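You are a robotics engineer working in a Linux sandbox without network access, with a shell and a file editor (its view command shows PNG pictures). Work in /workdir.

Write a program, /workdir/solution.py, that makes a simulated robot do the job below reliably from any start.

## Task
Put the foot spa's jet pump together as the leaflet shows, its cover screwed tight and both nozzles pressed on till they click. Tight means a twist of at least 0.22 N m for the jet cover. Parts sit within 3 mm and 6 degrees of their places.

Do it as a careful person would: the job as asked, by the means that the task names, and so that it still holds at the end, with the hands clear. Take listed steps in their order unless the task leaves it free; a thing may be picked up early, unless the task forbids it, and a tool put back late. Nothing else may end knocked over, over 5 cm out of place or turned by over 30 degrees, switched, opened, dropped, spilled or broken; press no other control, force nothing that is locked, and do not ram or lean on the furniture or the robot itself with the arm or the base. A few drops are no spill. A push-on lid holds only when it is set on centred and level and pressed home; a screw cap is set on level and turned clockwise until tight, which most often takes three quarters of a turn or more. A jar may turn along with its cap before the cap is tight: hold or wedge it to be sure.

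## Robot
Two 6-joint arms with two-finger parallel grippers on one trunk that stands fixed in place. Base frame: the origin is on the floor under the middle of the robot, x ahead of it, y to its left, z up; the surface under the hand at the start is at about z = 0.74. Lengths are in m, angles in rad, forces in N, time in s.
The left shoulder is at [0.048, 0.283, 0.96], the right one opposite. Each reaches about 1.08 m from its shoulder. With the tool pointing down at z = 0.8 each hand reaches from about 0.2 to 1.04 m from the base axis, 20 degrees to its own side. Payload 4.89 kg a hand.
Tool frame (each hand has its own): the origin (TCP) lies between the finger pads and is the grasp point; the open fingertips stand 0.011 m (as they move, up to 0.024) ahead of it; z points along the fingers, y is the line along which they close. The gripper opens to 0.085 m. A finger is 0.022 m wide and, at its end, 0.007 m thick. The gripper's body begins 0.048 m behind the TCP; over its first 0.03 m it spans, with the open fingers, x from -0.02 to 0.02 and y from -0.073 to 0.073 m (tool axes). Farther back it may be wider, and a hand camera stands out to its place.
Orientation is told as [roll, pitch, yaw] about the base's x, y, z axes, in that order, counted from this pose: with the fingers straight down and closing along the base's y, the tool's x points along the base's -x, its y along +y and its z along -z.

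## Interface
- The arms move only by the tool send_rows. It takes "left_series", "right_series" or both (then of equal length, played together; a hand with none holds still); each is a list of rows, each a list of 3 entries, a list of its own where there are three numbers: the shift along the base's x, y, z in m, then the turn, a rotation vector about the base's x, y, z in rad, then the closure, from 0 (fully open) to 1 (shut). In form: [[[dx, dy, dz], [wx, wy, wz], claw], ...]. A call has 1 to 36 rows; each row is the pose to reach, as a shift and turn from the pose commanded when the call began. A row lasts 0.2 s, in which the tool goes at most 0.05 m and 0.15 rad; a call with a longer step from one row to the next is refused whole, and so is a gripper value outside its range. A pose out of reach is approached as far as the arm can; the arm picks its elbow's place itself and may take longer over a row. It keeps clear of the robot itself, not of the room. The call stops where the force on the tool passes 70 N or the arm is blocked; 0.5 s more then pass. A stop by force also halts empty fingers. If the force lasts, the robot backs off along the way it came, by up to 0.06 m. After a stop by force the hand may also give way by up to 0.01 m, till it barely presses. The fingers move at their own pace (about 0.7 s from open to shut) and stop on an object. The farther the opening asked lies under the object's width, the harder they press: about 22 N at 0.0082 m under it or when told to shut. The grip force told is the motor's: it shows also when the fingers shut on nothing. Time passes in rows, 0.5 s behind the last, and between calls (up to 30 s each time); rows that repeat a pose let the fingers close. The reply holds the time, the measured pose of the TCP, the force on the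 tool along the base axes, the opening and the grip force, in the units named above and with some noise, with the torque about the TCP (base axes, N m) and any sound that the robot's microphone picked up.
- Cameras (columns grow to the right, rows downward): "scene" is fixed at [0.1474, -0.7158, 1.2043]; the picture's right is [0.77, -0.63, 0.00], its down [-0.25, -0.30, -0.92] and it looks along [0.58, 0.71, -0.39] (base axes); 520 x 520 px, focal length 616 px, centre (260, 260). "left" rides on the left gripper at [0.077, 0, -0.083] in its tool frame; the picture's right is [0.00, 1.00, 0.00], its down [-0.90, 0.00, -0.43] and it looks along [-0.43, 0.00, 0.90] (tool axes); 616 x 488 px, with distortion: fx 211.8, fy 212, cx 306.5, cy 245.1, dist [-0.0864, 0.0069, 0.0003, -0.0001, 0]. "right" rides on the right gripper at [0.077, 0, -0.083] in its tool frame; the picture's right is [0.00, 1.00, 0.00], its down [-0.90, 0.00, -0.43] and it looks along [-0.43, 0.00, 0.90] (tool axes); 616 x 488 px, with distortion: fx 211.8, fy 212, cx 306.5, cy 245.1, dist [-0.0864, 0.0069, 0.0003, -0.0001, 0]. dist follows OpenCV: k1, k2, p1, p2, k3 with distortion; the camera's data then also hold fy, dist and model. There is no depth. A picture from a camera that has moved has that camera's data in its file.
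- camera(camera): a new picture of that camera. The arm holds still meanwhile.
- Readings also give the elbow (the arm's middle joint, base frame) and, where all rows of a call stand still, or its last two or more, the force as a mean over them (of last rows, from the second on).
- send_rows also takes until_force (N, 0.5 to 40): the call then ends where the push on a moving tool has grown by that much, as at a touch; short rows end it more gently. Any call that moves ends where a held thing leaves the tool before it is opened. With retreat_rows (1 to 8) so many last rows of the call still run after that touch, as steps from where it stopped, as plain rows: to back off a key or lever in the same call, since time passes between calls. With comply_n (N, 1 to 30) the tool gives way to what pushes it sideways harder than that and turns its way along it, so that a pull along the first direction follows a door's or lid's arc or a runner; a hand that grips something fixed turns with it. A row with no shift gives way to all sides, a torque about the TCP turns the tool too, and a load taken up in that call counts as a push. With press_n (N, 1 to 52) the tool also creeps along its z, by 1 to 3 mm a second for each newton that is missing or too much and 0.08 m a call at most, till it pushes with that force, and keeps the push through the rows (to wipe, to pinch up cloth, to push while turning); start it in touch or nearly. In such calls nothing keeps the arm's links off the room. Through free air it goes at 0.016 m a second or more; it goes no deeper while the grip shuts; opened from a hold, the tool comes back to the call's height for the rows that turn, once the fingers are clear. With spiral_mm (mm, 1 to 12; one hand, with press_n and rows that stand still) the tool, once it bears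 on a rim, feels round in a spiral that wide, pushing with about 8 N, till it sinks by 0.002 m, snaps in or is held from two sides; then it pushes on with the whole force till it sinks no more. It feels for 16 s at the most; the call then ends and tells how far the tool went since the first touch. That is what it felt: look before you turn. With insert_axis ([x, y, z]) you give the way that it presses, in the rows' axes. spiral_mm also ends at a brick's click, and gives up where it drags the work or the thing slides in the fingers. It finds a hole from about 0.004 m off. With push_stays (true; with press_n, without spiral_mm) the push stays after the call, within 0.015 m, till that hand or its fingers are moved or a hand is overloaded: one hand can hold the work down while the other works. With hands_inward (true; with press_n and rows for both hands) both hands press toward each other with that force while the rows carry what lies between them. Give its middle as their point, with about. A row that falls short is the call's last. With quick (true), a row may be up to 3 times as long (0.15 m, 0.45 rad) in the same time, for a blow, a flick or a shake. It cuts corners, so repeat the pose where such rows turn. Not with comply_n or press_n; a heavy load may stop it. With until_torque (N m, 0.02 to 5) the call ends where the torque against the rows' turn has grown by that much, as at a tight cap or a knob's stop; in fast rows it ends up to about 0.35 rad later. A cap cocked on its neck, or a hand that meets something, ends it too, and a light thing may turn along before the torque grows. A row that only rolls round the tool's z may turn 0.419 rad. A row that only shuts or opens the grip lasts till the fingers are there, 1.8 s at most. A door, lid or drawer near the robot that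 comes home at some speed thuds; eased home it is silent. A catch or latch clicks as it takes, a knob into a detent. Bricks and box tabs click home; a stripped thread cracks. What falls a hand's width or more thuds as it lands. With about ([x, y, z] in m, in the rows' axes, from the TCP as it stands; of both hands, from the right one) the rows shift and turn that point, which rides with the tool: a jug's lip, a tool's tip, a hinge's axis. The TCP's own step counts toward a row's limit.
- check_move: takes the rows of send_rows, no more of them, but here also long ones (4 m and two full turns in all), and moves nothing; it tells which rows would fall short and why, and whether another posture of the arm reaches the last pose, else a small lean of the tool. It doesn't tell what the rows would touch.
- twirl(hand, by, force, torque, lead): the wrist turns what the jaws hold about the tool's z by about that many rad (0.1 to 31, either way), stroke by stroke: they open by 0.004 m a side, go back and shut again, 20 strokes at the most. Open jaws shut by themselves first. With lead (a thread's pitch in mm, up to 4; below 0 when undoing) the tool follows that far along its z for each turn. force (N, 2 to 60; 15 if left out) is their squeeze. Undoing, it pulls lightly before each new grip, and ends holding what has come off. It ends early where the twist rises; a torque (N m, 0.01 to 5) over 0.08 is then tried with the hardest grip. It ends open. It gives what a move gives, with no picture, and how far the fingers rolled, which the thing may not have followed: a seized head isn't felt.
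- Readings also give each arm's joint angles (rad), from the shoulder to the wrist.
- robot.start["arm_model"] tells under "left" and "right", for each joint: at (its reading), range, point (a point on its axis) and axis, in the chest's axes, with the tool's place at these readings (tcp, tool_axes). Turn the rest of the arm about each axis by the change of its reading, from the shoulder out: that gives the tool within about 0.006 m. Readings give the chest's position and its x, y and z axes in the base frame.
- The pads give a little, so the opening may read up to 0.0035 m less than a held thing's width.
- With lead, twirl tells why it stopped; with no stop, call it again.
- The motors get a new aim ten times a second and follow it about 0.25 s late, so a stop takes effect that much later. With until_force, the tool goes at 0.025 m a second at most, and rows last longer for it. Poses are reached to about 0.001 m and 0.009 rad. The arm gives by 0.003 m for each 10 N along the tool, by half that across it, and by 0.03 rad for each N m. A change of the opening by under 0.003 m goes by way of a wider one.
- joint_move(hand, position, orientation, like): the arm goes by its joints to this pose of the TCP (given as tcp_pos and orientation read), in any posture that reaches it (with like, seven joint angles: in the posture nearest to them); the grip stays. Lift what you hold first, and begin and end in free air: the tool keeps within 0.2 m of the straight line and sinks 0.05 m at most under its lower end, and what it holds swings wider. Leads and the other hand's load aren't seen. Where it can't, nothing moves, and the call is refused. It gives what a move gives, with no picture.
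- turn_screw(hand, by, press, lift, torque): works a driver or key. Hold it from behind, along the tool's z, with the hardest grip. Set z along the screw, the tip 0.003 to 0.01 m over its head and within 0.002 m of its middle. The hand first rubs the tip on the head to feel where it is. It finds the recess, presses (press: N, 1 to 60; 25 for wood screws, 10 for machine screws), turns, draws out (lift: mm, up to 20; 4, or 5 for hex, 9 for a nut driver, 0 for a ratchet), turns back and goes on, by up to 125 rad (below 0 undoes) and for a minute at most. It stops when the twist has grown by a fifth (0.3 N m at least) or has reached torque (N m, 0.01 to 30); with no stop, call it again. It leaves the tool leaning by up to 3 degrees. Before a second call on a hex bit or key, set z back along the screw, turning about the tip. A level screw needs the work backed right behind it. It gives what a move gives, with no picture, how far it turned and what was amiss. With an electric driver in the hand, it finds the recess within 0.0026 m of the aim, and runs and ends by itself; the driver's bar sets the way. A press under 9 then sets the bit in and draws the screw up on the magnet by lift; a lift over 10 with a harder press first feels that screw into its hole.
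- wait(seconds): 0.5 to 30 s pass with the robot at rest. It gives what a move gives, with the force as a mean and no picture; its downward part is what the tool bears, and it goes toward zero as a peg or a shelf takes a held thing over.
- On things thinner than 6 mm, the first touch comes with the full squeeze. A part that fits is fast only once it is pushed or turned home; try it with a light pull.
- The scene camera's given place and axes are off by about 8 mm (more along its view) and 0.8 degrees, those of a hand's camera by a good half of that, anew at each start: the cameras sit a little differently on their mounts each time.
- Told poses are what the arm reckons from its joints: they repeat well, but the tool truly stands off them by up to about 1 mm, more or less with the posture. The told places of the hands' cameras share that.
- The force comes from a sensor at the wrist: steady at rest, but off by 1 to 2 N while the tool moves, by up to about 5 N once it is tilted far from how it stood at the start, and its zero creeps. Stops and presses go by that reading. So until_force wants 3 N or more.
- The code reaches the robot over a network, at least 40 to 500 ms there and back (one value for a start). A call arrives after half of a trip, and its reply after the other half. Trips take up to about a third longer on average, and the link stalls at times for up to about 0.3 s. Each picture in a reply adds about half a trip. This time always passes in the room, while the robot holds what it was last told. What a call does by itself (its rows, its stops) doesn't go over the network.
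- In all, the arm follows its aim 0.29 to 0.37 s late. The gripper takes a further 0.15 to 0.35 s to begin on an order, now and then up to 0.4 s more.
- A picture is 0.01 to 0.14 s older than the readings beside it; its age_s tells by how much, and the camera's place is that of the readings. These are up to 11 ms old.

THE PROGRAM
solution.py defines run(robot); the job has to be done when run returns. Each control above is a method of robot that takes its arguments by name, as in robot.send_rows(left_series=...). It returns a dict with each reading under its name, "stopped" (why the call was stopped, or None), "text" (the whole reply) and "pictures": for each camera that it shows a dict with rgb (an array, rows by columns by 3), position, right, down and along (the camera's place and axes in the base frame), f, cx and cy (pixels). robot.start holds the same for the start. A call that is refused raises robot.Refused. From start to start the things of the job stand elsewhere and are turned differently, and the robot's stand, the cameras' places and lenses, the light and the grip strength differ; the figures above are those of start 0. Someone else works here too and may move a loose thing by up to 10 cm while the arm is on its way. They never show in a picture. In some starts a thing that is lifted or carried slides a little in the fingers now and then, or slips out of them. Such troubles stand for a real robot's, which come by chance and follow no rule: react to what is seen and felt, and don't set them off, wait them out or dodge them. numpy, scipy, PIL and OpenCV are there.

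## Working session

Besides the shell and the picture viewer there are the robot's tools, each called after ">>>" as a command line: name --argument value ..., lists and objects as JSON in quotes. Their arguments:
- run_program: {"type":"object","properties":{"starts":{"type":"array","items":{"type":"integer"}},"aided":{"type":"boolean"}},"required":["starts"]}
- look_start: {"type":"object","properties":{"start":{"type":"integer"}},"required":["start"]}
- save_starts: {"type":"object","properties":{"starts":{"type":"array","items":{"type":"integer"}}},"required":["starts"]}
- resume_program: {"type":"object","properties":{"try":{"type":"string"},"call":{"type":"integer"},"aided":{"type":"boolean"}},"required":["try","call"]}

Start 0 reads:
t: 0.0
left_tcp_pos: [0.566, 0.2393, 1.1329]
left_orientation: [0.0, 0.0, 0.0]
left_wrist_force: [0.0, 0.0, 0.0]
left_moment: [0.0, 0.0, 0.0]
left_finger_gap: 0.0853
left_finger_force: 0.1
left_joint angles: [0.091, 0.066, 0.0, 1.527, 1.593, 1.571, 0.089]
left_elbow: [0.088, 0.41, 1.384]
right_tcp_pos: [0.546, -0.2844, 1.0837]
right_orientation: [0.0, 0.0, 0.0]
right_wrist_force: [0.0, 0.0, 0.0]
right_moment: [0.0, 0.0, 0.0]
right_finger_gap: 0.0853
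right_finger_force: 0.1
right_joint angles: [0.003, -0.002, 0.0, 1.724, 1.723, 1.571, 0.003]
right_elbow: [0.0592, -0.4129, 1.385]
chest position: [-0.0002, 0.0, 0.9599]
chest axes: [[1.0, -0.0004, 0.0], [0.0004, 1.0, 0.0], [0.0, 0.0, 1.0]]
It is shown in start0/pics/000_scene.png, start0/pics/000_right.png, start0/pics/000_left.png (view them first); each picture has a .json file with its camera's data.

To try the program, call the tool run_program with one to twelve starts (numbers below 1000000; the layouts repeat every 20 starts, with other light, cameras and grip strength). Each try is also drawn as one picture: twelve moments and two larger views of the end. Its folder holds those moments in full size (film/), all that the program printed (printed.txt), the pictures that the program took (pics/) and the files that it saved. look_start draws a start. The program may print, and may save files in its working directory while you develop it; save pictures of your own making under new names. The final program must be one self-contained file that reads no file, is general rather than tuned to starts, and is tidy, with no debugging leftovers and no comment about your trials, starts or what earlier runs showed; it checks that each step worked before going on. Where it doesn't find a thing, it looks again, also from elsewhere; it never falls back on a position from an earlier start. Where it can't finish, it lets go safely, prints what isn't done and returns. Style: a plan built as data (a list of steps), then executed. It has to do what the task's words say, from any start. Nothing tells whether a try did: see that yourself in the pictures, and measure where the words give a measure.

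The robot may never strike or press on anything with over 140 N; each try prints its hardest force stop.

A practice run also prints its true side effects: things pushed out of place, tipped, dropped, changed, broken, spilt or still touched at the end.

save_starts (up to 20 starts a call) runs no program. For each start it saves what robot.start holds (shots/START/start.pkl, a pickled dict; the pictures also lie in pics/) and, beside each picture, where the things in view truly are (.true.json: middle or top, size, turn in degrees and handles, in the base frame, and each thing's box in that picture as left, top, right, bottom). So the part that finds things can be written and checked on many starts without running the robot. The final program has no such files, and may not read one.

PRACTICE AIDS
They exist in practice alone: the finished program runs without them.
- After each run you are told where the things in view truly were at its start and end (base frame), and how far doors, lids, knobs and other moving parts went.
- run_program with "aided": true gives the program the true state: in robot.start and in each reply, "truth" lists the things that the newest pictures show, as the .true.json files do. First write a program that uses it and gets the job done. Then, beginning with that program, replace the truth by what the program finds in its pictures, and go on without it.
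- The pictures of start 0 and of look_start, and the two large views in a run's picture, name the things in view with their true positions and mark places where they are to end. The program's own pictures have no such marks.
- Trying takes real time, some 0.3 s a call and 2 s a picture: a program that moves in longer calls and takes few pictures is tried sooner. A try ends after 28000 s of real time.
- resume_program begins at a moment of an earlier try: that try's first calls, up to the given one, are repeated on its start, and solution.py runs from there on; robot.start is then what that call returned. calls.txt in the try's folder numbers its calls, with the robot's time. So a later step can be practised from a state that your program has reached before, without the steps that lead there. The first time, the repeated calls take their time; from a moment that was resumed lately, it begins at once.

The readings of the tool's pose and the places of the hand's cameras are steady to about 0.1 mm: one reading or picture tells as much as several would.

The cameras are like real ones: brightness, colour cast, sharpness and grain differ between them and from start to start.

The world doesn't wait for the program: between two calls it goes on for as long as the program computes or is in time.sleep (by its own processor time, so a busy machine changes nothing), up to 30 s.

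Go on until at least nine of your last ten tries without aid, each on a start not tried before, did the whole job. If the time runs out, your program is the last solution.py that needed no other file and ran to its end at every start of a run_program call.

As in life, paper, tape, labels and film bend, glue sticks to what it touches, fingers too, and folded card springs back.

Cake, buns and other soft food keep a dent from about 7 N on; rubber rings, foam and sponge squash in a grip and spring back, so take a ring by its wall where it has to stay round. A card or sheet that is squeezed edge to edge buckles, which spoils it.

```bash
cd /workdir; ls -laR . | head -50; cat start0/pics/*.json; nproc; free -g; python3 -V
```

```text
.:
total 16
drwxr-xr-x  4 agent agent 4096 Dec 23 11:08 .
drwxr-xr-x 22 root  root  4096 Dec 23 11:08 ..
drwxr-xr-x  2 agent agent 4096 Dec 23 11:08 pics
drwxr-xr-x  3 agent agent 4096 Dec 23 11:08 start0

./pics:
total 8
drwxr-xr-x 2 agent agent 4096 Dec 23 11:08 .
drwxr-xr-x 4 agent agent 4096 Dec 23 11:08 ..

./start0:
total 12
drwxr-xr-x 3 agent agent 4096 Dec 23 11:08 .
drwxr-xr-x 4 agent agent 4096 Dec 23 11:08 ..
drwxr-xr-x 2 agent agent 4096 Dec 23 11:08 pics

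./start0/pics:
total 1208
drwxr-xr-x 2 agent agent   4096 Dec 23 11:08 .
drwxr-xr-x 3 agent agent   4096 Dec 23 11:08 ..
-rw-r--r-- 1 agent agent    273 Jan  1  1970 000_left.json
-rw-r--r-- 1 agent agent 393385 Jan  1  1970 000_left.png
-rw-r--r-- 1 agent agent    275 Jan  1  1970 000_right.json
-rw-r--r-- 1 agent agent 415761 Jan  1  1970 000_right.png
-rw-r--r-- 1 agent agent    198 Jan  1  1970 000_scene.json
-rw-r--r-- 1 agent agent 399364 Jan  1  1970 000_scene.png
{"position": [0.4886, 0.2395, 1.2166], "right": [0.001, 1.0, -0.0006], "down": [0.9024, -0.0006, 0.431], "along": [0.431, -0.0009, -0.9024], "f": 211.8, "cx": 306.5, "cy": 245.1, "fy": 212.0, "dist": [-0.0864, 0.0069, 0.0003, -0.0001, 0], "model": "radial", "age_s": 0.101}{"position": [0.4685, -0.2846, 1.167], "right": [0.0005, 1.0, -0.0008], "down": [0.9022, -0.0001, 0.4313], "along": [0.4313, -0.001, -0.9022], "f": 211.8, "cx": 306.5, "cy": 245.1, "fy": 212.0, "dist": [-0.0864, 0.0069, 0.0003, -0.0001, 0], "model": "radial", "age_s": 0.097}{"position": [0.1474, -0.7158, 1.2043], "right": [0.774, -0.6332, 0.0], "down": [-0.2462, -0.3009, -0.9213], "along": [0.5834, 0.7131, -0.3888], "f": 616.1, "cx": 260.0, "cy": 260.0, "age_s": 0.105}2
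               total        used        free      shared  buff/cache   available
Mem:               3           0           3           0           0           3
Swap:              0           0           0
Python 3.13.15
```

View /workdir/start0/pics/000_scene.png

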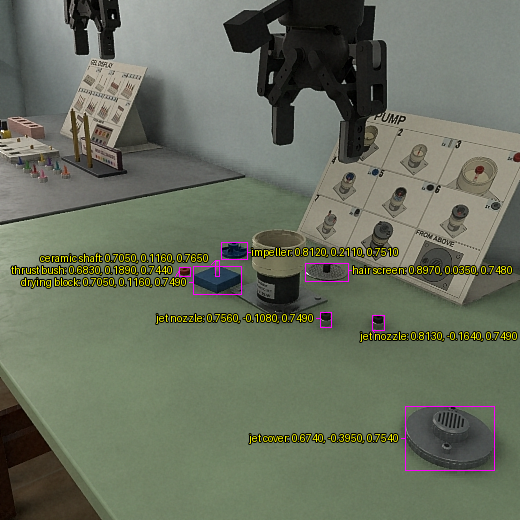

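View /workdir/start0/pics/000_right.png

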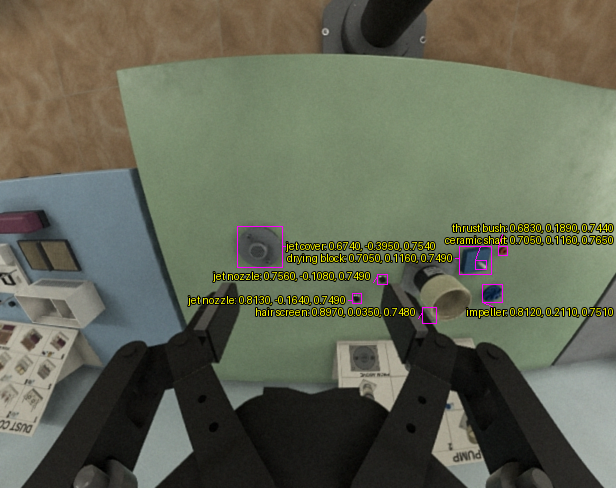

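View /workdir/start0/pics/000_left.png

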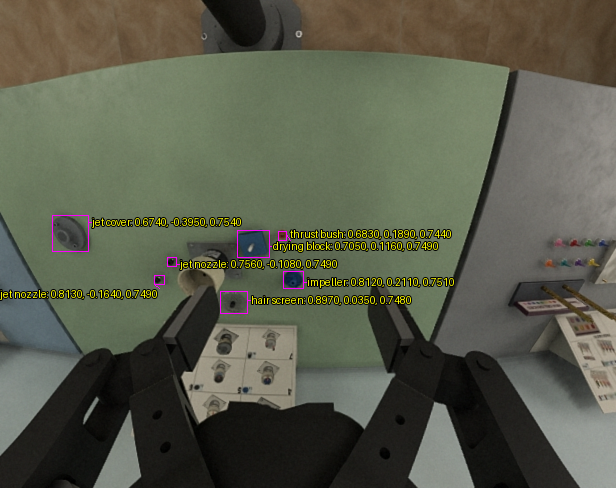

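>>> save_starts --starts '[0,1,2,3,4,5,6,7,8,9,10,11,12,13,14,15,16,17,18,19]'

```text
shots/0: start.pkl, pics/000_scene.true.json, pics/000_right.true.json, pics/000_left.true.json
shots/1: start.pkl, pics/000_scene.true.json, pics/000_right.true.json, pics/000_left.true.json
shots/2: start.pkl, pics/000_scene.true.json, pics/000_right.true.json, pics/000_left.true.json
shots/3: start.pkl, pics/000_scene.true.json, pics/000_right.true.json, pics/000_left.true.json
shots/4: start.pkl, pics/000_scene.true.json, pics/000_right.true.json, pics/000_left.true.json
shots/5: start.pkl, pics/000_scene.true.json, pics/000_right.true.json, pics/000_left.true.json
shots/6: start.pkl, pics/000_scene.true.json, pics/000_right.true.json, pics/000_left.true.json
shots/7: start.pkl, pics/000_scene.true.json, pics/000_right.true.json, pics/000_left.true.json
shots/8: start.pkl, pics/000_scene.true.json, pics/000_right.true.json, pics/000_left.true.json
shots/9: start.pkl, pics/000_scene.true.json, pics/000_right.true.json, pics/000_left.true.json
shots/10: start.pkl, pics/000_scene.true.json, pics/000_right.true.json, pics/000_left.true.json
shots/11: start.pkl, pics/000_scene.true.json, pics/000_right.true.json, pics/000_left.true.json
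shots/12: start.pkl, pics/000_scene.true.json, pics/000_right.true.json, pics/000_left.true.json
shots/13: start.pkl, pics/000_scene.true.json, pics/000_right.true.json, pics/000_left.true.json
shots/14: start.pkl, pics/000_scene.true.json, pics/000_right.true.json, pics/000_left.true.json
shots/15: start.pkl, pics/000_scene.true.json, pics/000_right.true.json, pics/000_left.true.json
shots/16: start.pkl, pics/000_scene.true.json, pics/000_right.true.json, pics/000_left.true.json
shots/17: start.pkl, pics/000_scene.true.json, pics/000_right.true.json, pics/000_left.true.json
shots/18: start.pkl, pics/000_scene.true.json, pics/000_right.true.json, pics/000_left.true.json
shots/19: start.pkl, pics/000_scene.true.json, pics/000_right.true.json, pics/000_left.true.json
```

```bash
cd /workdir; ls -R shots/0; for f in shots/0/pics/*.true.json; do echo $f; cat $f; echo; done; python3 -c "
import pickle
d=pickle.load(open('shots/0/start.pkl','rb'))
for k,v in d.items():
    if k=='pictures':
        for c,p in v.items(): print(c,{a:(b if a!='rgb' else b.shape) for a,b in p.items()})
    else: print(k,repr(v))
"
```

```text
shots/0:
pics
start.pkl

shots/0/pics:
000_left.json
000_left.png
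000_left.true.json
000_right.json
000_right.png
000_right.true.json
000_scene.json
000_scene.png
000_scene.true.json
shots/0/pics/000_left.true.json
{"time_s": 0.0, "things": [{"name": "ceramic shaft", "centre": [0.705, 0.116, 0.765], "size": [0.008, 0.008, 0.038], "yaw": -80.0, "tilt": 0, "foot_top_z": [0.746, 0.784]}, {"name": "thrust bush", "centre": [0.683, 0.189, 0.744], "size": [0.02, 0.02, 0.009], "yaw": 89.0, "tilt": 0, "foot_top_z": [0.74, 0.749], "box": [278, 231, 286, 240]}, {"name": "impeller", "centre": [0.812, 0.211, 0.751], "size": [0.052, 0.052, 0.022], "yaw": 168.0, "tilt": 0, "foot_top_z": [0.74, 0.762], "box": [283, 271, 303, 288]}, {"name": "hair screen", "centre": [0.897, 0.035, 0.748], "size": [0.079, 0.079, 0.017], "yaw": -107.0, "tilt": 0, "foot_top_z": [0.74, 0.757], "box": [220, 291, 247, 313]}, {"name": "jet cover", "centre": [0.674, -0.395, 0.754], "size": [0.098, 0.098, 0.028], "yaw": -150.0, "tilt": 0, "foot_top_z": [0.74, 0.768], "box": [52, 215, 88, 251]}, {"name": "jet nozzle", "centre": [0.813, -0.164, 0.749], "size": [0.018, 0.018, 0.018], "yaw": -127.0, "tilt": 0, "foot_top_z": [0.74, 0.758], "box": [154, 275, 164, 284]}, {"name": "jet nozzle", "centre": [0.756, -0.108, 0.749], "size": [0.018, 0.018, 0.018], "yaw": -92.0, "tilt": 0, "foot_top_z": [0.74, 0.758], "box": [167, 257, 176, 266]}, {"name": "drying block", "centre": [0.705, 0.116, 0.749], "size": [0.06, 0.06, 0.018], "yaw": -80.0, "tilt": 0, "foot_top_z": [0.74, 0.758], "box": [237, 230, 269, 257]}]}
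shots/0/pics/000_right.true.json
{"time_s": 0.0, "things": [{"name": "ceramic shaft", "centre": [0.705, 0.116, 0.765], "size": [0.008, 0.008, 0.038], "yaw": -80.0, "tilt": 0, "foot_top_z": [0.746, 0.784], "box": [475, 260, 486, 269]}, {"name": "thrust bush", "centre": [0.683, 0.189, 0.744], "size": [0.02, 0.02, 0.009], "yaw": 89.0, "tilt": 0, "foot_top_z": [0.74, 0.749], "box": [498, 246, 507, 255]}, {"name": "impeller", "centre": [0.812, 0.211, 0.751], "size": [0.052, 0.052, 0.022], "yaw": 168.0, "tilt": 0, "foot_top_z": [0.74, 0.762], "box": [482, 284, 502, 302]}, {"name": "hair screen", "centre": [0.897, 0.035, 0.748], "size": [0.079, 0.079, 0.017], "yaw": -107.0, "tilt": 0, "foot_top_z": [0.74, 0.757], "box": [422, 307, 436, 323]}, {"name": "jet cover", "centre": [0.674, -0.395, 0.754], "size": [0.098, 0.098, 0.028], "yaw": -150.0, "tilt": 0, "foot_top_z": [0.74, 0.768], "box": [237, 226, 282, 267]}, {"name": "jet nozzle", "centre": [0.813, -0.164, 0.749], "size": [0.018, 0.018, 0.018], "yaw": -127.0, "tilt": 0, "foot_top_z": [0.74, 0.758], "box": [352, 293, 361, 303]}, {"name": "jet nozzle", "centre": [0.756, -0.108, 0.749], "size": [0.018, 0.018, 0.018], "yaw": -92.0, "tilt": 0, "foot_top_z": [0.74, 0.758], "box": [377, 274, 387, 284]}, {"name": "drying block", "centre": [0.705, 0.116, 0.749], "size": [0.06, 0.06, 0.018], "yaw": -80.0, "tilt": 0, "foot_top_z": [0.74, 0.758], "box": [459, 246, 491, 274]}]}
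shots/0/pics/000_scene.true.json
{"time_s": 0.0, "things": [{"name": "ceramic shaft", "centre": [0.705, 0.116, 0.765], "size": [0.008, 0.008, 0.038], "yaw": -80.0, "tilt": 0, "foot_top_z": [0.746, 0.784], "box": [215, 260, 219, 276]}, {"name": "thrust bush", "centre": [0.683, 0.189, 0.744], "size": [0.02, 0.02, 0.009], "yaw": 89.0, "tilt": 0, "foot_top_z": [0.74, 0.749], "box": [179, 267, 190, 276]}, {"name": "impeller", "centre": [0.812, 0.211, 0.751], "size": [0.052, 0.052, 0.022], "yaw": 168.0, "tilt": 0, "foot_top_z": [0.74, 0.762], "box": [221, 242, 247, 259]}, {"name": "hair screen", "centre": [0.897, 0.035, 0.748], "size": [0.079, 0.079, 0.017], "yaw": -107.0, "tilt": 0, "foot_top_z": [0.74, 0.757], "box": [305, 263, 348, 281]}, {"name": "jet cover", "centre": [0.674, -0.395, 0.754], "size": [0.098, 0.098, 0.028], "yaw": -150.0, "tilt": 0, "foot_top_z": [0.74, 0.768], "box": [405, 406, 494, 470]}, {"name": "jet nozzle", "centre": [0.813, -0.164, 0.749], "size": [0.018, 0.018, 0.018], "yaw": -127.0, "tilt": 0, "foot_top_z": [0.74, 0.758], "box": [372, 315, 384, 330]}, {"name": "jet nozzle", "centre": [0.756, -0.108, 0.749], "size": [0.018, 0.018, 0.018], "yaw": -92.0, "tilt": 0, "foot_top_z": [0.74, 0.758], "box": [320, 312, 331, 327]}, {"name": "drying block", "centre": [0.705, 0.116, 0.749], "size": [0.06, 0.06, 0.018], "yaw": -80.0, "tilt": 0, "foot_top_z": [0.74, 0.758], "box": [193, 266, 241, 294]}]}
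stopped None
text 't: 0.0\nleft_tcp_pos: [0.566, 0.2393, 1.1329]\nleft_orientation: [0.0, 0.0, 0.0]\nleft_wrist_force: [0.0, 0.0, 0.0]\nleft_moment: [0.0, 0.0, 0.0]\nleft_finger_gap: 0.0853\nleft_finger_force: 0.1\nleft_joint angles: [0.091, 0.066, 0.0, 1.527, 1.593, 1.571, 0.089]\nleft_elbow: [0.088, 0.41, 1.384]\nright_tcp_pos: [0.546, -0.2844, 1.0837]\nright_orientation: [0.0, 0.0, 0.0]\nright_wrist_force: [0.0, 0.0, 0.0]\nright_moment: [0.0, 0.0, 0.0]\nright_finger_gap: 0.0853\nright_finger_force: 0.1\nright_joint angles: [0.003, -0.002, 0.0, 1.724, 1.723, 1.571, 0.003]\nright_elbow: [0.0592, -0.4129, 1.385]\nchest position: [-0.0002, 0.0, 0.9599]\nchest axes: [[1.0, -0.0004, 0.0], [0.0004, 1.0, 0.0], [0.0, 0.0, 1.0]]'
t 0.0
left_tcp_pos [0.566, 0.2393, 1.1329]
left_orientation [0.0, 0.0, 0.0]
left_wrist_force [0.0, 0.0, 0.0]
left_moment [0.0, 0.0, 0.0]
left_finger_gap 0.0853
left_finger_force 0.1
left_joint angles [0.091, 0.066, 0.0, 1.527, 1.593, 1.571, 0.089]
left_elbow [0.088, 0.41, 1.384]
right_tcp_pos [0.546, -0.2844, 1.0837]
right_orientation [0.0, 0.0, 0.0]
right_wrist_force [0.0, 0.0, 0.0]
right_moment [0.0, 0.0, 0.0]
right_finger_gap 0.0853
right_finger_force 0.1
right_joint angles [0.003, -0.002, 0.0, 1.724, 1.723, 1.571, 0.003]
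right_elbow [0.0592, -0.4129, 1.385]
chest position [-0.0002, 0.0, 0.9599]
chest axes [[1.0, -0.0004, 0.0], [0.0004, 1.0, 0.0], [0.0, 0.0, 1.0]]
scene {'position': array([ 0.1474, -0.7158,  1.2043]), 'right': array([ 0.774 , -0.6332,  0.    ]), 'down': array([-0.2462, -0.3009, -0.9213]), 'along': array([ 0.5834,  0.7131, -0.3888]), 'f': 616.1, 'cx': 260.0, 'cy': 260.0, 'age_s': 0.105, 'rgb': (520, 520, 3)}
right {'position': array([ 0.4685, -0.2846,  1.167 ]), 'right': array([ 5.e-04,  1.e+00, -8.e-04]), 'down': array([ 9.022e-01, -1.000e-04,  4.313e-01]), 'along': array([ 0.4313, -0.001 , -0.9022]), 'f': 211.8, 'cx': 306.5, 'cy': 245.1, 'fy': 212.0, 'dist': array([-0.0864,  0.0069,  0.0003, -0.0001,  0.    ]), 'model': 'radial', 'age_s': 0.097, 'rgb': (488, 616, 3)}
left {'position': array([0.4886, 0.2395, 1.2166]), 'right': array([ 1.e-03,  1.e+00, -6.e-04]), 'down': array([ 9.024e-01, -6.000e-04,  4.310e-01]), 'along': array([ 4.310e-01, -9.000e-04, -9.024e-01]), 'f': 211.8, 'cx': 306.5, 'cy': 245.1, 'fy': 212.0, 'dist': array([-0.0864,  0.0069,  0.0003, -0.0001,  0.    ]), 'model': 'radial', 'age_s': 0.101, 'rgb': (488, 616, 3)}
arm_model {'left': {'at': [0.09006, 0.0665, 0.0, 1.52734, 1.59401, 1.57045, 0.08988], 'range': [[-2.96706, 2.96706], [-1.65806, 1.95477], [0.0, 0.0], [0.03491, 2.86234], [-1.15192, 4.76475], [-2.96706, 2.96706], [-3.05433, 3.05433]], 'point': [[0.06, 0.42, 0.0], [0.0476, 0.2826, 0.0], [0.0476, 0.2826, 0.0], [0.0875, 0.4105, 0.4241], [0.4778, 0.3752, 0.415], [0.4664, 0.2487, 0.415], [0.566, 0.2397, 0.315]], 'axis': [[0.0, 0.0, -1.0], [0.0899, 0.9959, 0.0], [0.0, 0.0, 0.0], [0.0899, 0.9959, 0.0], [-0.0899, -0.9959, 0.0], [0.9959, -0.0899, 0.0], [0.0, 0.0004, 1.0]], 'slides': [False, False, False, False, False, False, False], 'tcp': [0.566, 0.2397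, 0.173], 'tool_axes': [[-1.0, 0.0002, 0.0], [0.0002, 1.0, -0.0004], [0.0, -0.0004, -1.0]]}, 'right': {'at': [0.00401, -0.00175, 0.0, 1.72456, 1.72299, 1.57115, 0.00367], 'range': [[-2.96706, 2.96706], [-1.65806, 1.95477], [0.0, 0.0], [0.03491, 2.86234], [-1.15192, 4.76475], [-2.96706, 2.96706], [-3.05433, 3.05433]], 'point': [[0.06, -0.42, 0.0], [0.0595, -0.282, 0.0], [0.0595, -0.282, 0.0], [0.0592, -0.413, 0.425], [0.4467, -0.4115, 0.3657], [0.4462, -0.2845, 0.3657], [0.5462, -0.2841, 0.2657]], 'axis': [[0.0, 0.0, 1.0], [-0.004, 1.0, 0.0], [0.0, 0.0, 0.0], [-0.004, 1.0, 0.0], [0.004, -1.0, 0.0], [-1.0, -0.004, -0.0003], [0.0003, -0.0003, -1.0]], 'slides': [False, False, False, False, False, False, False], 'tcp': [0.5463, -0.2841, 0.1237], 'tool_axes': [[-1.0, -0.0004, -0.0003], [-0.0004, 1.0, -0.0003], [0.0003, -0.0003, -1.0]]}}
```

```bash
cd /workdir; mkdir -p my; python3 -c "
from PIL import Image
for k in range(0,20,6):
    ids=list(range(k,min(20,k+6)))
    W=Image.new('RGB',(520*3,520*2))
    for i,s in enumerate(ids):
        W.paste(Image.open(f'shots/{s}/pics/000_scene.png'),((i%3)*520,(i//3)*520))
    W.save(f'my/scenes_{k}.png')
"
```

```text
(no output)
```

View /workdir/my/scenes_0.png

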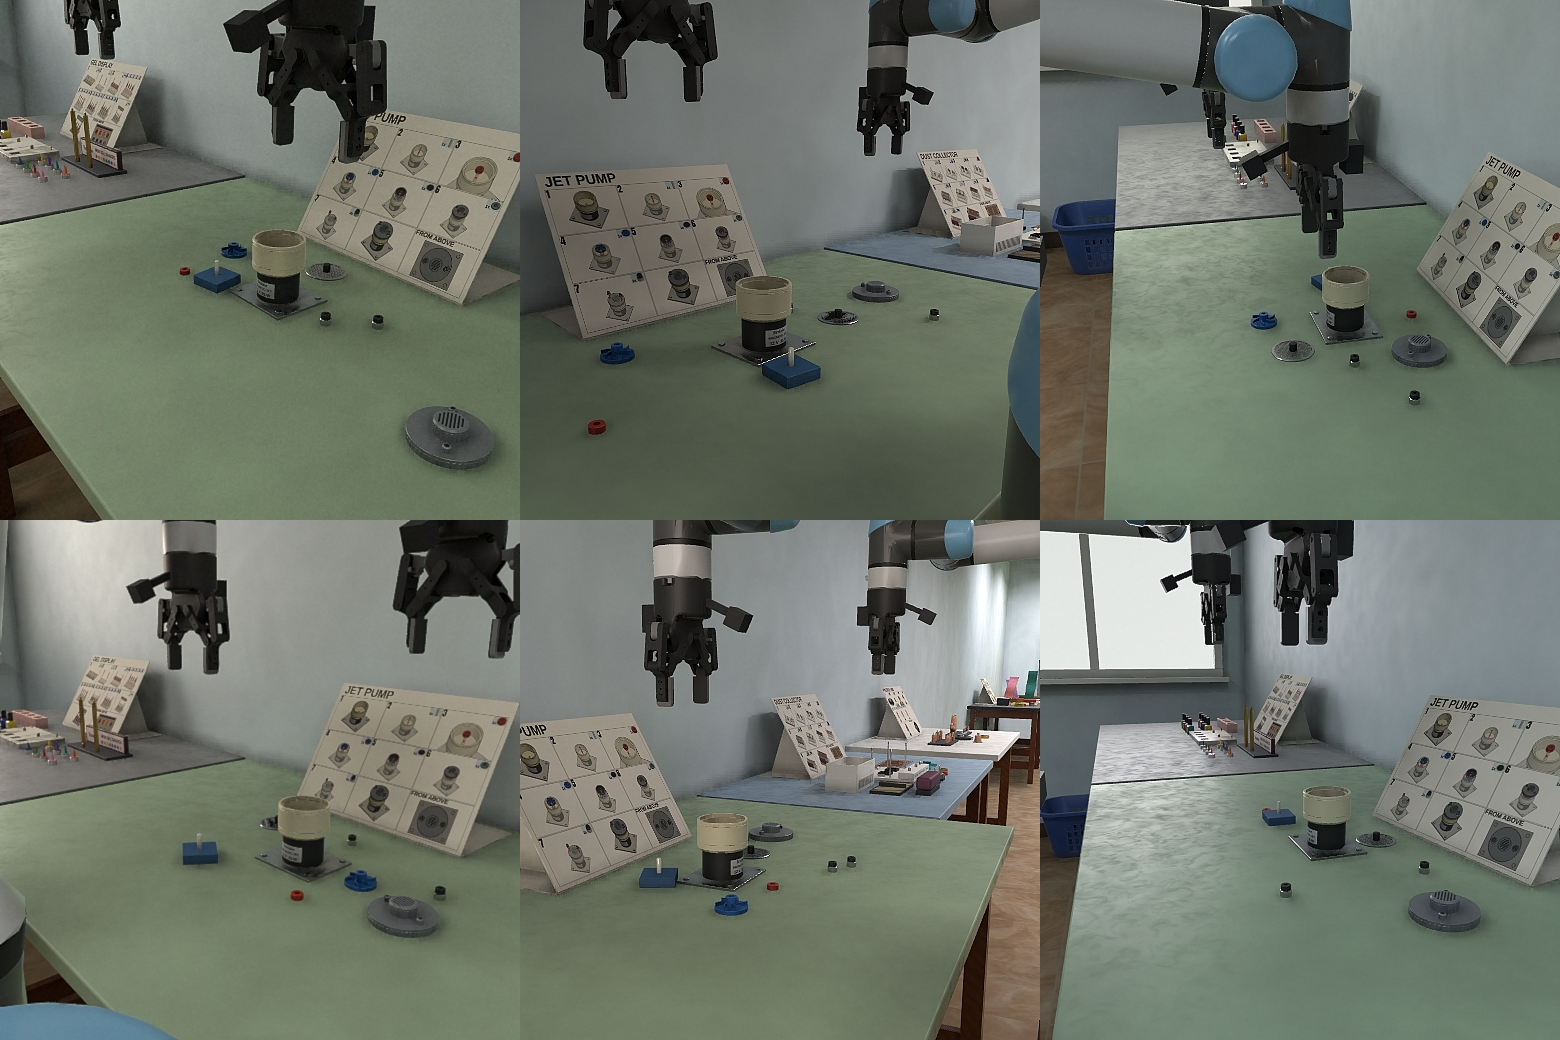

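```bash
cd /workdir; cat > my/tab.py <<'E'
import json,pickle,glob
for s in range(20):
    T={}
    for c in ['left','right','scene']:
        for t in json.load(open(f'shots/{s}/pics/000_{c}.true.json'))['things']:
            T[(t['name'],tuple(t['centre']))]=t
    d=pickle.load(open(f'shots/{s}/start.pkl','rb'))
    print(s,'L',d['left_tcp_pos'],d['left_orientation'],'R',d['right_tcp_pos'],d['right_orientation'],d['chest position'])
    print('    ',' '.join(f"{k[0].split()[-1]}({k[1][0]:.2f},{k[1][1]:.2f})" for k in sorted(T)), set((k[0].split()[-1],tuple(t['size']),t['tilt'],t['foot_top_z'][0]) for k,t in T.items()) if s in (0,1,7) else min(t['foot_top_z'][0] for t in T.values()))
E
python3 my/tab.py
```

```text
0 L [0.566, 0.2393, 1.1329] [0.0, 0.0, 0.0] R [0.546, -0.2844, 1.0837] [0.0, 0.0, 0.0] [-0.0002, 0.0, 0.9599]
     shaft(0.70,0.12) block(0.70,0.12) screen(0.90,0.04) impeller(0.81,0.21) cover(0.67,-0.40) nozzle(0.76,-0.11) nozzle(0.81,-0.16) bush(0.68,0.19) {('cover', (0.098, 0.098, 0.028), 0, 0.74), ('impeller', (0.052, 0.052, 0.022), 0, 0.74), ('screen', (0.079, 0.079, 0.017), 0, 0.74), ('nozzle', (0.018, 0.018, 0.018), 0, 0.74), ('shaft', (0.008, 0.008, 0.038), 0, 0.746), ('block', (0.06, 0.06, 0.018), 0, 0.74), ('bush', (0.02, 0.02, 0.009), 0, 0.74)}
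1 L [0.5648, 0.3054, 1.1249] [0.0, 0.0, 0.0] R [0.6865, -0.2998, 1.044] [-0.002, -0.002, -0.003] [0.0001, 0.0, 0.9601]
     shaft(0.55,0.11) block(0.55,0.11) screen(0.66,-0.13) impeller(0.78,0.25) cover(0.69,-0.30) nozzle(0.53,-0.25) nozzle(0.75,-0.10) bush(0.61,0.38) {('cover', (0.098, 0.098, 0.028), 0, 0.74), ('impeller', (0.052, 0.052, 0.022), 0, 0.74), ('screen', (0.079, 0.079, 0.017), 0, 0.74), ('nozzle', (0.018, 0.018, 0.018), 0, 0.74), ('shaft', (0.008, 0.008, 0.038), 0, 0.746), ('block', (0.06, 0.06, 0.018), 0, 0.74), ('bush', (0.02, 0.02, 0.009), 0, 0.74)}
2 L [0.5475, 0.2295, 1.0818] [0.0, -0.001, 0.0] R [0.6185, -0.2811, 1.0631] [0.0, 0.0, -0.002] [-0.0001, 0.0, 0.9599]
     shaft(0.78,0.24) block(0.78,0.24) screen(0.64,-0.01) impeller(0.61,0.10) cover(0.86,-0.07) nozzle(0.73,-0.08) nozzle(0.79,-0.21) bush(0.89,0.07) 0.74
3 L [0.5307, 0.1803, 1.0799] [0.0, 0.0, -0.002] R [0.5955, -0.2037, 1.1211] [0.0, 0.0, -0.002] [0.0001, -0.0002, 0.9602]
     shaft(0.58,0.24) block(0.58,0.24) screen(0.81,0.28) impeller(0.71,-0.01) cover(0.67,-0.12) nozzle(0.77,-0.12) nozzle(0.83,0.10) bush(0.60,0.02) 0.74
4 L [0.6359, 0.3034, 1.0681] [0.0, 0.002, -0.002] R [0.5065, -0.2392, 1.1071] [0.002, 0.0, -0.002] [0.0001, 0.0, 0.9599]
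     shaft(0.79,0.13) block(0.79,0.13) screen(0.73,-0.10) impeller(0.62,0.20) cover(0.75,-0.25) nozzle(0.52,-0.10) nozzle(0.54,-0.06) bush(0.60,0.08) 0.74
5 L [0.5397, 0.1517, 1.1223] [0.0, 0.0, 0.0] R [0.5513, -0.3427, 1.1157] [0.0, 0.0, 0.0] [0.0, 0.0001, 0.9599]
     shaft(0.67,0.14) block(0.67,0.14) screen(0.81,-0.04) impeller(0.82,0.21) cover(0.76,-0.35) nozzle(0.57,-0.22) nozzle(0.81,-0.21) bush(0.66,0.20) 0.74
6 L [0.5589, 0.3135, 1.1293] [0.0, 0.0, 0.0] R [0.5435, -0.1358, 1.1079] [0.002, 0.0, -0.002] [0.0002, 0.0, 0.9601]
     shaft(0.56,0.14) block(0.56,0.14) screen(0.75,-0.12) impeller(0.80,0.29) cover(0.80,0.02) nozzle(0.61,-0.02) nozzle(0.69,-0.30) bush(0.65,0.39) 0.74
7 L [0.6525, 0.3031, 1.0892] [0.0, 0.0, 0.0] R [0.5296, -0.1836, 1.1189] [0.002, 0.0, -0.002] [0.0, -0.0001, 0.96]
     shaft(0.74,0.27) block(0.74,0.27) screen(0.55,0.07) impeller(0.50,0.28) cover(0.71,-0.05) nozzle(0.58,-0.27) nozzle(0.81,-0.05) leaflet(0.98,0.16) bush(0.79,0.08) {('cover', (0.098, 0.098, 0.028), 0, 0.74), ('leaflet', (0.42, 0.193, 0.265), 0, 0.74), ('impeller', (0.052, 0.052, 0.022), 0, 0.74), ('screen', (0.079, 0.079, 0.017), 0, 0.74), ('nozzle', (0.018, 0.018, 0.018), 0, 0.74), ('shaft', (0.008, 0.008, 0.038), 0, 0.746), ('block', (0.06, 0.06, 0.018), 0, 0.74), ('bush', (0.02, 0.02, 0.009), 0, 0.74)}
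8 L [0.5954, 0.2054, 1.0565] [-0.002, -0.004, -0.003] R [0.5039, -0.245, 1.0887] [0.001, 0.0, -0.002] [-0.0002, -0.0, 0.96]
     shaft(0.80,0.07) block(0.80,0.07) screen(0.82,-0.36) impeller(0.71,0.23) cover(0.82,-0.21) nozzle(0.59,-0.18) nozzle(0.59,0.01) bush(0.70,0.11) 0.74
9 L [0.5276, 0.2914, 1.0388] [0.002, 0.0, 0.002] R [0.5375, -0.1591, 1.0828] [0.0, 0.0, 0.0] [-0.0, -0.0001, 0.9601]
     shaft(0.73,0.29) block(0.73,0.29) screen(0.62,0.06) impeller(0.93,0.25) cover(0.88,-0.04) nozzle(0.71,-0.15) nozzle(0.73,-0.04) bush(0.70,0.20) 0.74
10 L [0.6386, 0.245, 1.078] [0.0, -0.002, -0.002] R [0.5345, -0.1686, 1.0415] [0.0, 0.0, -0.002] [0.0001, 0.0001, 0.96]
     shaft(0.69,0.17) block(0.69,0.17) screen(0.85,0.06) impeller(0.79,0.26) cover(0.59,-0.28) nozzle(0.84,-0.26) nozzle(0.85,-0.07) bush(0.74,0.31) 0.74
11 L [0.5259, 0.193, 1.034] [0.0, 0.002, -0.002] R [0.5306, -0.1807, 1.1321] [0.0, 0.0, 0.0] [-0.0, -0.0001, 0.9599]
     shaft(0.71,0.14) block(0.71,0.14) screen(0.66,-0.29) impeller(0.85,0.13) cover(0.79,-0.16) nozzle(0.59,-0.16) nozzle(0.85,-0.04) bush(0.60,-0.06) 0.74
12 L [0.5115, 0.2286, 1.0901] [-0.002, 0.002, -0.002] R [0.5142, -0.2232, 1.1236] [0.002, 0.0, -0.002] [-0.0002, 0.0001, 0.96]
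     shaft(0.55,0.19) block(0.55,0.19) screen(0.81,-0.05) impeller(0.68,-0.05) cover(0.51,0.04) nozzle(0.44,-0.08) nozzle(0.67,-0.23) bush(0.79,0.15) 0.74
13 L [0.5852, 0.2526, 1.0441] [-0.001, 0.0, -0.003] R [0.6096, -0.1797, 1.1206] [0.0, 0.0, 0.0] [-0.0, -0.0002, 0.96]
     shaft(0.59,0.16) block(0.59,0.16) screen(0.83,0.05) impeller(0.85,0.29) cover(0.81,-0.21) nozzle(0.59,-0.08) nozzle(0.61,0.01) bush(0.74,0.24) 0.74
14 L [0.6563, 0.3836, 1.1026] [0.0, 0.0, 0.0] R [0.6519, -0.1761, 1.0305] [0.0, 0.0, 0.0] [0.0001, 0.0001, 0.9601]
     shaft(0.76,0.22) block(0.76,0.22) screen(0.67,-0.25) impeller(0.89,0.28) cover(0.84,-0.13) nozzle(0.69,-0.10) nozzle(0.88,-0.23) bush(0.72,0.30) 0.74
15 L [0.5022, 0.2492, 1.1003] [0.0, 0.0, 0.0] R [0.5735, -0.1645, 1.0852] [0.002, 0.0, 0.002] [-0.0002, -0.0001, 0.9599]
     shaft(0.70,0.14) block(0.70,0.14) screen(0.65,-0.18) impeller(0.73,0.26) cover(0.80,-0.09) nozzle(0.57,-0.04) nozzle(0.74,-0.24) bush(0.59,0.13) 0.74
16 L [0.6408, 0.2597, 1.0947] [0.0, -0.002, 0.0] R [0.6511, -0.2787, 1.086] [0.0, 0.0, 0.0] [0.0001, -0.0001, 0.96]
     shaft(0.52,0.19) block(0.52,0.19) screen(0.46,-0.03) impeller(0.70,0.40) cover(0.86,-0.18) nozzle(0.58,-0.27) nozzle(0.81,0.04) leaflet(0.98,0.15) bush(0.67,0.26) 0.74
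17 L [0.6276, 0.2414, 1.1191] [0.0, 0.0, 0.0] R [0.548, -0.3363, 1.0681] [0.0, 0.0, 0.0] [0.0, 0.0001, 0.96]
     shaft(0.70,0.23) block(0.70,0.23) screen(0.94,-0.08) impeller(0.79,-0.08) cover(0.79,-0.20) nozzle(0.75,-0.32) nozzle(0.94,0.13) bush(0.91,0.29) 0.74
18 L [0.5723, 0.3507, 1.0897] [0.0, 0.0, 0.002] R [0.5474, -0.2281, 1.0429] [0.0, 0.0, 0.0] [-0.0, 0.0001, 0.96]
     shaft(0.79,0.16) block(0.79,0.16) screen(0.73,-0.24) impeller(0.67,0.27) cover(0.57,-0.17) nozzle(0.63,-0.04) nozzle(0.83,-0.02) bush(0.55,0.03) 0.74
19 L [0.6185, 0.3854, 1.0703] [0.0, 0.0, 0.0] R [0.5503, -0.1077, 1.1062] [0.0, -0.002, 0.0] [-0.0001, 0.0, 0.9599]
     shaft(0.59,0.27) block(0.59,0.27) screen(0.84,0.21) impeller(0.78,0.47) cover(0.71,-0.02) nozzle(0.83,-0.05) nozzle(0.89,-0.17) bush(0.77,0.35) 0.74
```

View /workdir/my/scenes_6.png

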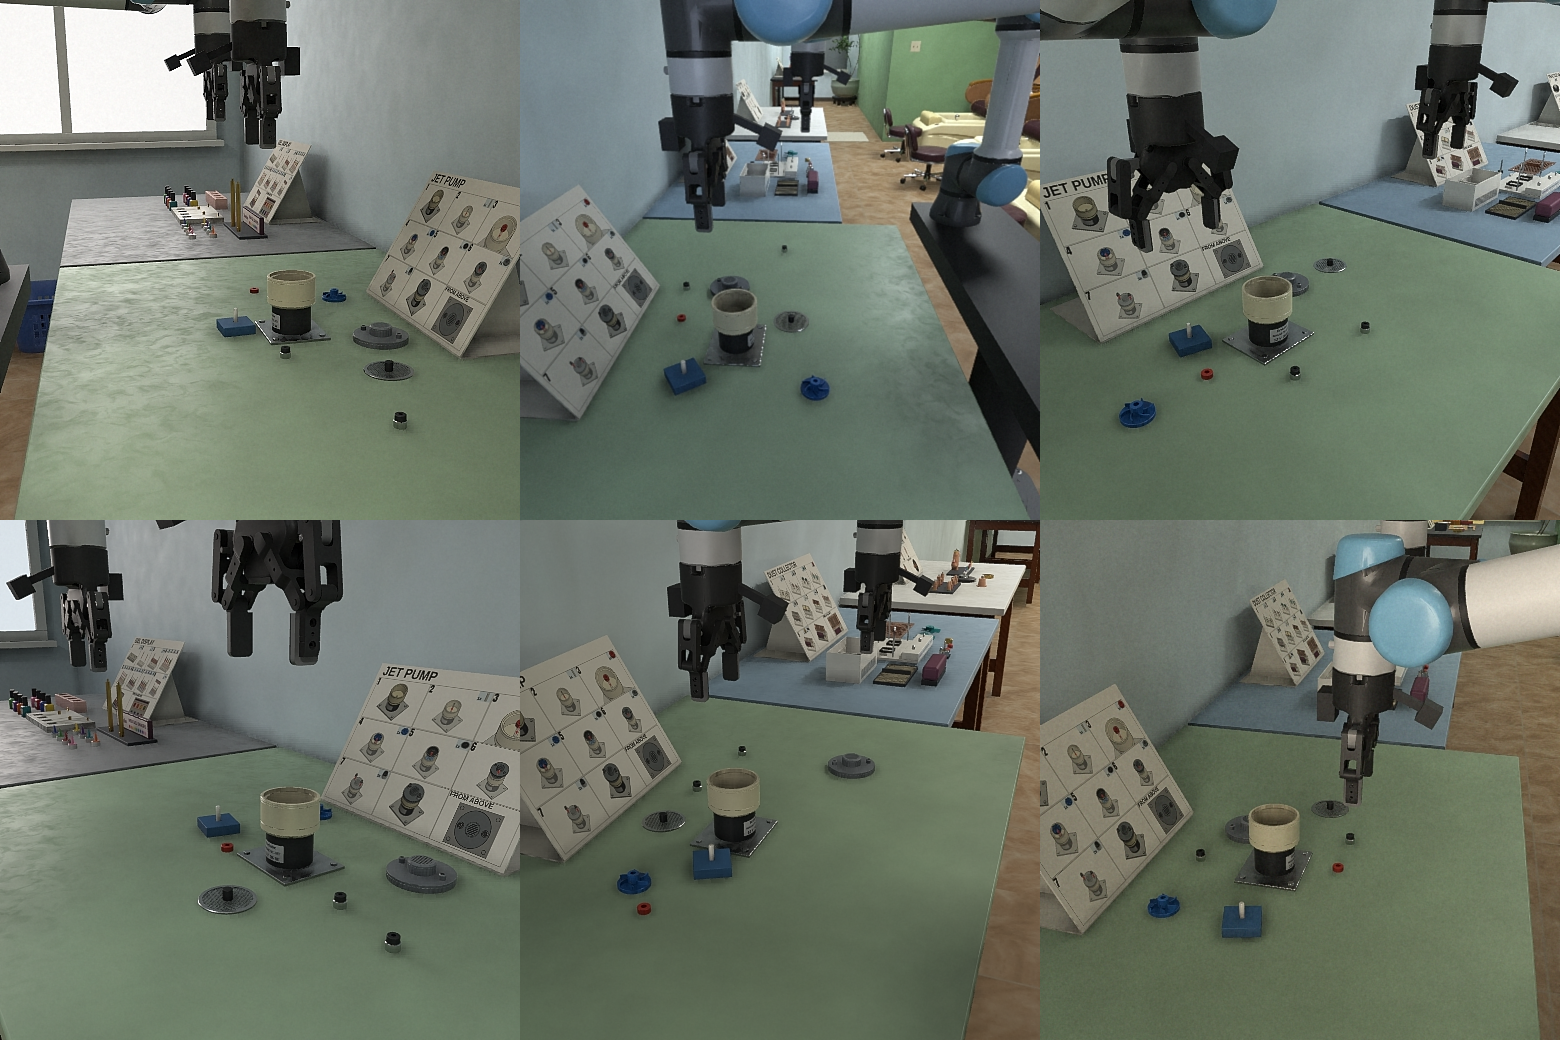

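```bash
cd /workdir; cat > my/base.py <<'E'
import numpy as np, cv2, pickle
from scipy.spatial.transform import Rotation as Rot

DOWN = np.diag([-1.0, 1.0, -1.0])
class Arm:
    def __init__(s, robot, side):
        s.robot, s.side = robot, side
        s.claw = float(np.clip(1-robot.start[side+'_finger_gap']/0.085,0,1))
        if robot.start[side+'_finger_force']>3: s.claw=1.0
        s.read(robot.start)
    def read(s, r):
        s.r = r
        k = s.side
        s.pos = np.array(r[k+'_tcp_pos']); s.rot = Rot.from_euler('xyz', r[k+'_orientation'])
        s.gap = r[k+'_finger_gap']; s.force = np.array(r[k+'_wrist_force'])
        return r
    def rows(s, rows, **kw):
        rows = [[list(map(float,a)), list(map(float,b)), float(c)] for a,b,c in rows]
        r = s.robot.send_rows(**{s.side+'_series': rows}, **kw)
        s.claw = rows[-1][2]
        return s.read(r)
    def go(s, pos, rpy=None, claw=None, step=0.04, hold=1, **kw):
        rot = s.rot if rpy is None else Rot.from_euler('xyz', rpy)
        claw = s.claw if claw is None else claw
        d = np.array(pos)-s.pos; w = (rot*s.rot.inv()).as_rotvec()
        n = int(max(1, np.ceil(np.linalg.norm(d)/step), np.ceil(np.linalg.norm(w)/0.14)))
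        n = min(n,36-hold)
        return s.rows([[d*min(1,(i+1)/n), w*min(1,(i+1)/n), claw] for i in range(n+hold)], **kw)
    def grip(s, gap):
        c = float(np.clip(1-gap/0.085,0,1))
        return s.rows([[[0,0,0],[0,0,0],c]]*2)
    def pic(s, name=None):
        r = s.robot.camera(camera=s.side)
        return r['pictures'][s.side]
E
cat my/base.py > solution.py; cat >> solution.py <<'E'
def run(robot):
    L=Arm(robot,'left'); R=Arm(robot,'right')
    print(robot.start.get('truth'))
    r=R.go([0.55,-0.4,1.05])
    print(r['text']); print([k for k in r], list(r['pictures']))
    for (x,y,z,p) in [(0.88,0.02,1.0,-1.0),(0.95,0.15,1.02,-1.1),(0.95,0.02,1.02,-1.1),(0.95,-0.11,1.02,-1.1),(0.93,-0.11,0.93,-0.9),(0.93,0.02,0.93,-0.9),(0.93,0.15,0.93,-0.9)]:
        r=L.go([x,y,z],[0,p,0]); print(r['stopped'],L.pos)
        r=robot.camera(camera='left')
    print(r['text'], r.get('truth'))
    L.go([0.8,0.02,1.0],[0,0,0])
    for p in [(0.82,0.02,0.92),(0.82,0.02,0.88),(0.78,0.02,0.88)]:
        L.go(p,[0,0,0]); r=robot.camera(camera='left')
    print(r.get('truth'))
E
python3 - <<'E'
import numpy as np, json
c=json.load(open('/workdir/start0/pics/000_scene.json'))
def ray(u,v): return np.array(c['along'])+np.array(c['right'])*(u-260)/c['f']+np.array(c['down'])*(v-260)/c['f']
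for u,v,z in [(462,305,.74),(298,240,.74),(278,300,.745),(365,110,1.005),(278,238,.84)]:
    d=ray(u,v); print(c['position']+d*(z-c['position'][2])/d[2])
E
```

```text
[ 0.98133073 -0.22358262  0.74      ]
[0.97424539 0.16885056 0.74      ]
[ 0.751482   -0.02465681  0.745     ]
[1.08669158 0.10620061 1.005     ]
[0.77671222 0.00618915 0.84      ]
```

```bash
cd /workdir; cat my/base.py > solution.py; cat >> solution.py <<'E'
def run(robot):
    L=Arm(robot,'left'); R=Arm(robot,'right')
    r=R.go([0.5,-0.5,1.05])
    print(r['text']); print([k for k in r], list(r['pictures']))
    for (x,y,z,p) in [(0.92,-0.02,1.04,-0.9),(1.02,0.1,1.04,-0.9),(1.02,-0.02,1.04,-0.9),(1.02,-0.14,1.04,-0.9),(0.99,-0.14,0.94,-0.8),(0.99,-0.02,0.94,-0.8),(0.99,0.1,0.94,-0.8)]:
        r=L.go([x,y,z],[0,p,0]); print(r['stopped'],L.pos)
        r=robot.camera(camera='left')
    print(r['text'], r.get('truth'))
    L.go([0.82,-0.02,1.0],[0,0,0])
    for p in [(0.83,-0.02,0.92),(0.83,-0.02,0.88),(0.78,-0.02,0.88)]:
        L.go(p,[0,0,0]); r=robot.camera(camera='left')
    print(r.get('truth'))
E
```

```text
(no output)
```

>>> run_program --starts '[0]' --aided true

```text
start 0: the program ran to its end; ended at 28 s after 22 calls; force stops 0; side effects: none; picture: runs/002_start0/film.png
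truly, at the start (base frame, m): ceramic shaft middle [0.705, 0.116, 0.765], turned -80.0 degrees; thrust bush middle [0.683, 0.189, 0.744], turned 89.0 degrees; impeller middle [0.812, 0.211, 0.751], turned 168.0 degrees; hair screen middle [0.897, 0.035, 0.748], turned -107.0 degrees; jet cover middle [0.674, -0.395, 0.754], turned -150.0 degrees; jet nozzle middle [0.813, -0.164, 0.749], turned -127.0 degrees; jet nozzle middle [0.756, -0.108, 0.749], turned -92.0 degrees; drying block middle [0.705, 0.116, 0.749], turned -80.0 degrees
truly, at the end (base frame, m): ceramic shaft middle [0.705, 0.116, 0.765], turned -80.0 degrees; thrust bush middle [0.683, 0.189, 0.744], turned 89.0 degrees; impeller middle [0.812, 0.211, 0.751], turned 168.0 degrees; hair screen middle [0.897, 0.035, 0.748], turned -107.0 degrees; jet cover middle [0.674, -0.395, 0.754], turned -150.0 degrees; jet nozzle middle [0.813, -0.164, 0.749], turned -127.0 degrees; jet nozzle middle [0.756, -0.108, 0.749], turned -92.0 degrees; drying block middle [0.705, 0.116, 0.749], turned -80.0 degrees; leaflet middle [1.076, 0.006, 0.873], turned -91.0 degrees
ize': [0.008, 0.008, 0.038], 'yaw': -80.0, 'tilt': 0, 'foot_top_z': [0.746, 0.784]}, {'name': 'thrust bush', 'centre': [0.683, 0.189, 0.744], 'size': [0.02, 0.02, 0.009], 'yaw': 89.0, 'tilt': 0, 'foot_top_z': [0.74, 0.749]}, {'name': 'impeller', 'centre': [0.812, 0.211, 0.751], 'size': [0.052, 0.052, 0.022], 'yaw': 168.0, 'tilt': 0, 'foot_top_z': [0.74, 0.762]}, {'name': 'hair screen', 'centre': [0.897, 0.035, 0.748], 'size': [0.079, 0.079, 0.017], 'yaw': -107.0, 'tilt': 0, 'foot_top_z': [0.74, 0.757]}, {'name': 'jet cover', 'centre': [0.674, -0.395, 0.754], 'size': [0.098, 0.098, 0.028], 'yaw': -150.0, 'tilt': 0, 'foot_top_z': [0.74, 0.768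]}, {'name': 'jet nozzle', 'centre': [0.813, -0.164, 0.749], 'size': [0.018, 0.018, 0.018], 'yaw': -127.0, 'tilt': 0, 'foot_top_z': [0.74, 0.758]}, {'name': 'jet nozzle', 'centre': [0.756, -0.108, 0.749], 'size': [0.018, 0.018, 0.018], 'yaw': -92.0, 'tilt': 0, 'foot_top_z': [0.74, 0.758]}, {'name': 'leaflet', 'centre': [1.076, 0.006, 0.873], 'size': [0.42, 0.193, 0.265], 'yaw': -91.0, 'tilt': 0, 'foot_top_z': [0.74, 1.005]}, {'name': 'drying block', 'centre': [0.705, 0.116, 0.749], 'size': [0.06, 0.06, 0.018], 'yaw': -80.0, 'tilt': 0, 'foot_top_z': [0.74, 0.758]}]
[{'name': 'ceramic shaft', 'centre': [0.705, 0.116, 0.765], 'size': [0.008, 0.008, 0.038], 'yaw': -80.0, 'tilt': 0, 'foot_top_z': [0.746, 0.784]}, {'name': 'thrust bush', 'centre': [0.683, 0.189, 0.744], 'size': [0.02, 0.02, 0.009], 'yaw': 89.0, 'tilt': 0, 'foot_top_z': [0.74, 0.749]}, {'name': 'impeller', 'centre': [0.812, 0.211, 0.751], 'size': [0.052, 0.052, 0.022], 'yaw': 168.0, 'tilt': 0, 'foot_top_z': [0.74, 0.762]}, {'name': 'hair screen', 'centre': [0.897, 0.035, 0.748], 'size': [0.079, 0.079, 0.017], 'yaw': -107.0, 'tilt': 0, 'foot_top_z': [0.74, 0.757]}, {'name': 'jet cover', 'centre': [0.674, -0.395, 0.754], 'size': [0.098, 0.098, 0.028], 'yaw': -150.0, 'tilt': 0, 'foot_top_z': [0.74, 0.768]}, {'name': 'jet nozzle', 'centre': [0.813, -0.164, 0.749], 'size': [0.018, 0.018, 0.018], 'yaw': -127.0, 'tilt': 0, 'foot_top_z': [0.74, 0.758]}, {'name': 'jet nozzle', 'centre': [0.756, -0.108, 0.749], 'size': [0.018, 0.018, 0.018], 'yaw': -92.0, 'tilt': 0, 'foot_top_z': [0.74, 0.758]}, {'name': 'drying block', 'centre': [0.705, 0.116, 0.749], 'size': [0.06, 0.06, 0.018], 'yaw': -80.0, 'tilt': 0, 'foot_top_z': [0.74, 0.758]}, {'name': 'leaflet', 'centre': [1.076, 0.006, 0.873], 'size': [0.42, 0.193, 0.265], 'yaw':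 -91.0, 'tilt': 0, 'foot_top_z': [0.74, 1.005]}]
```

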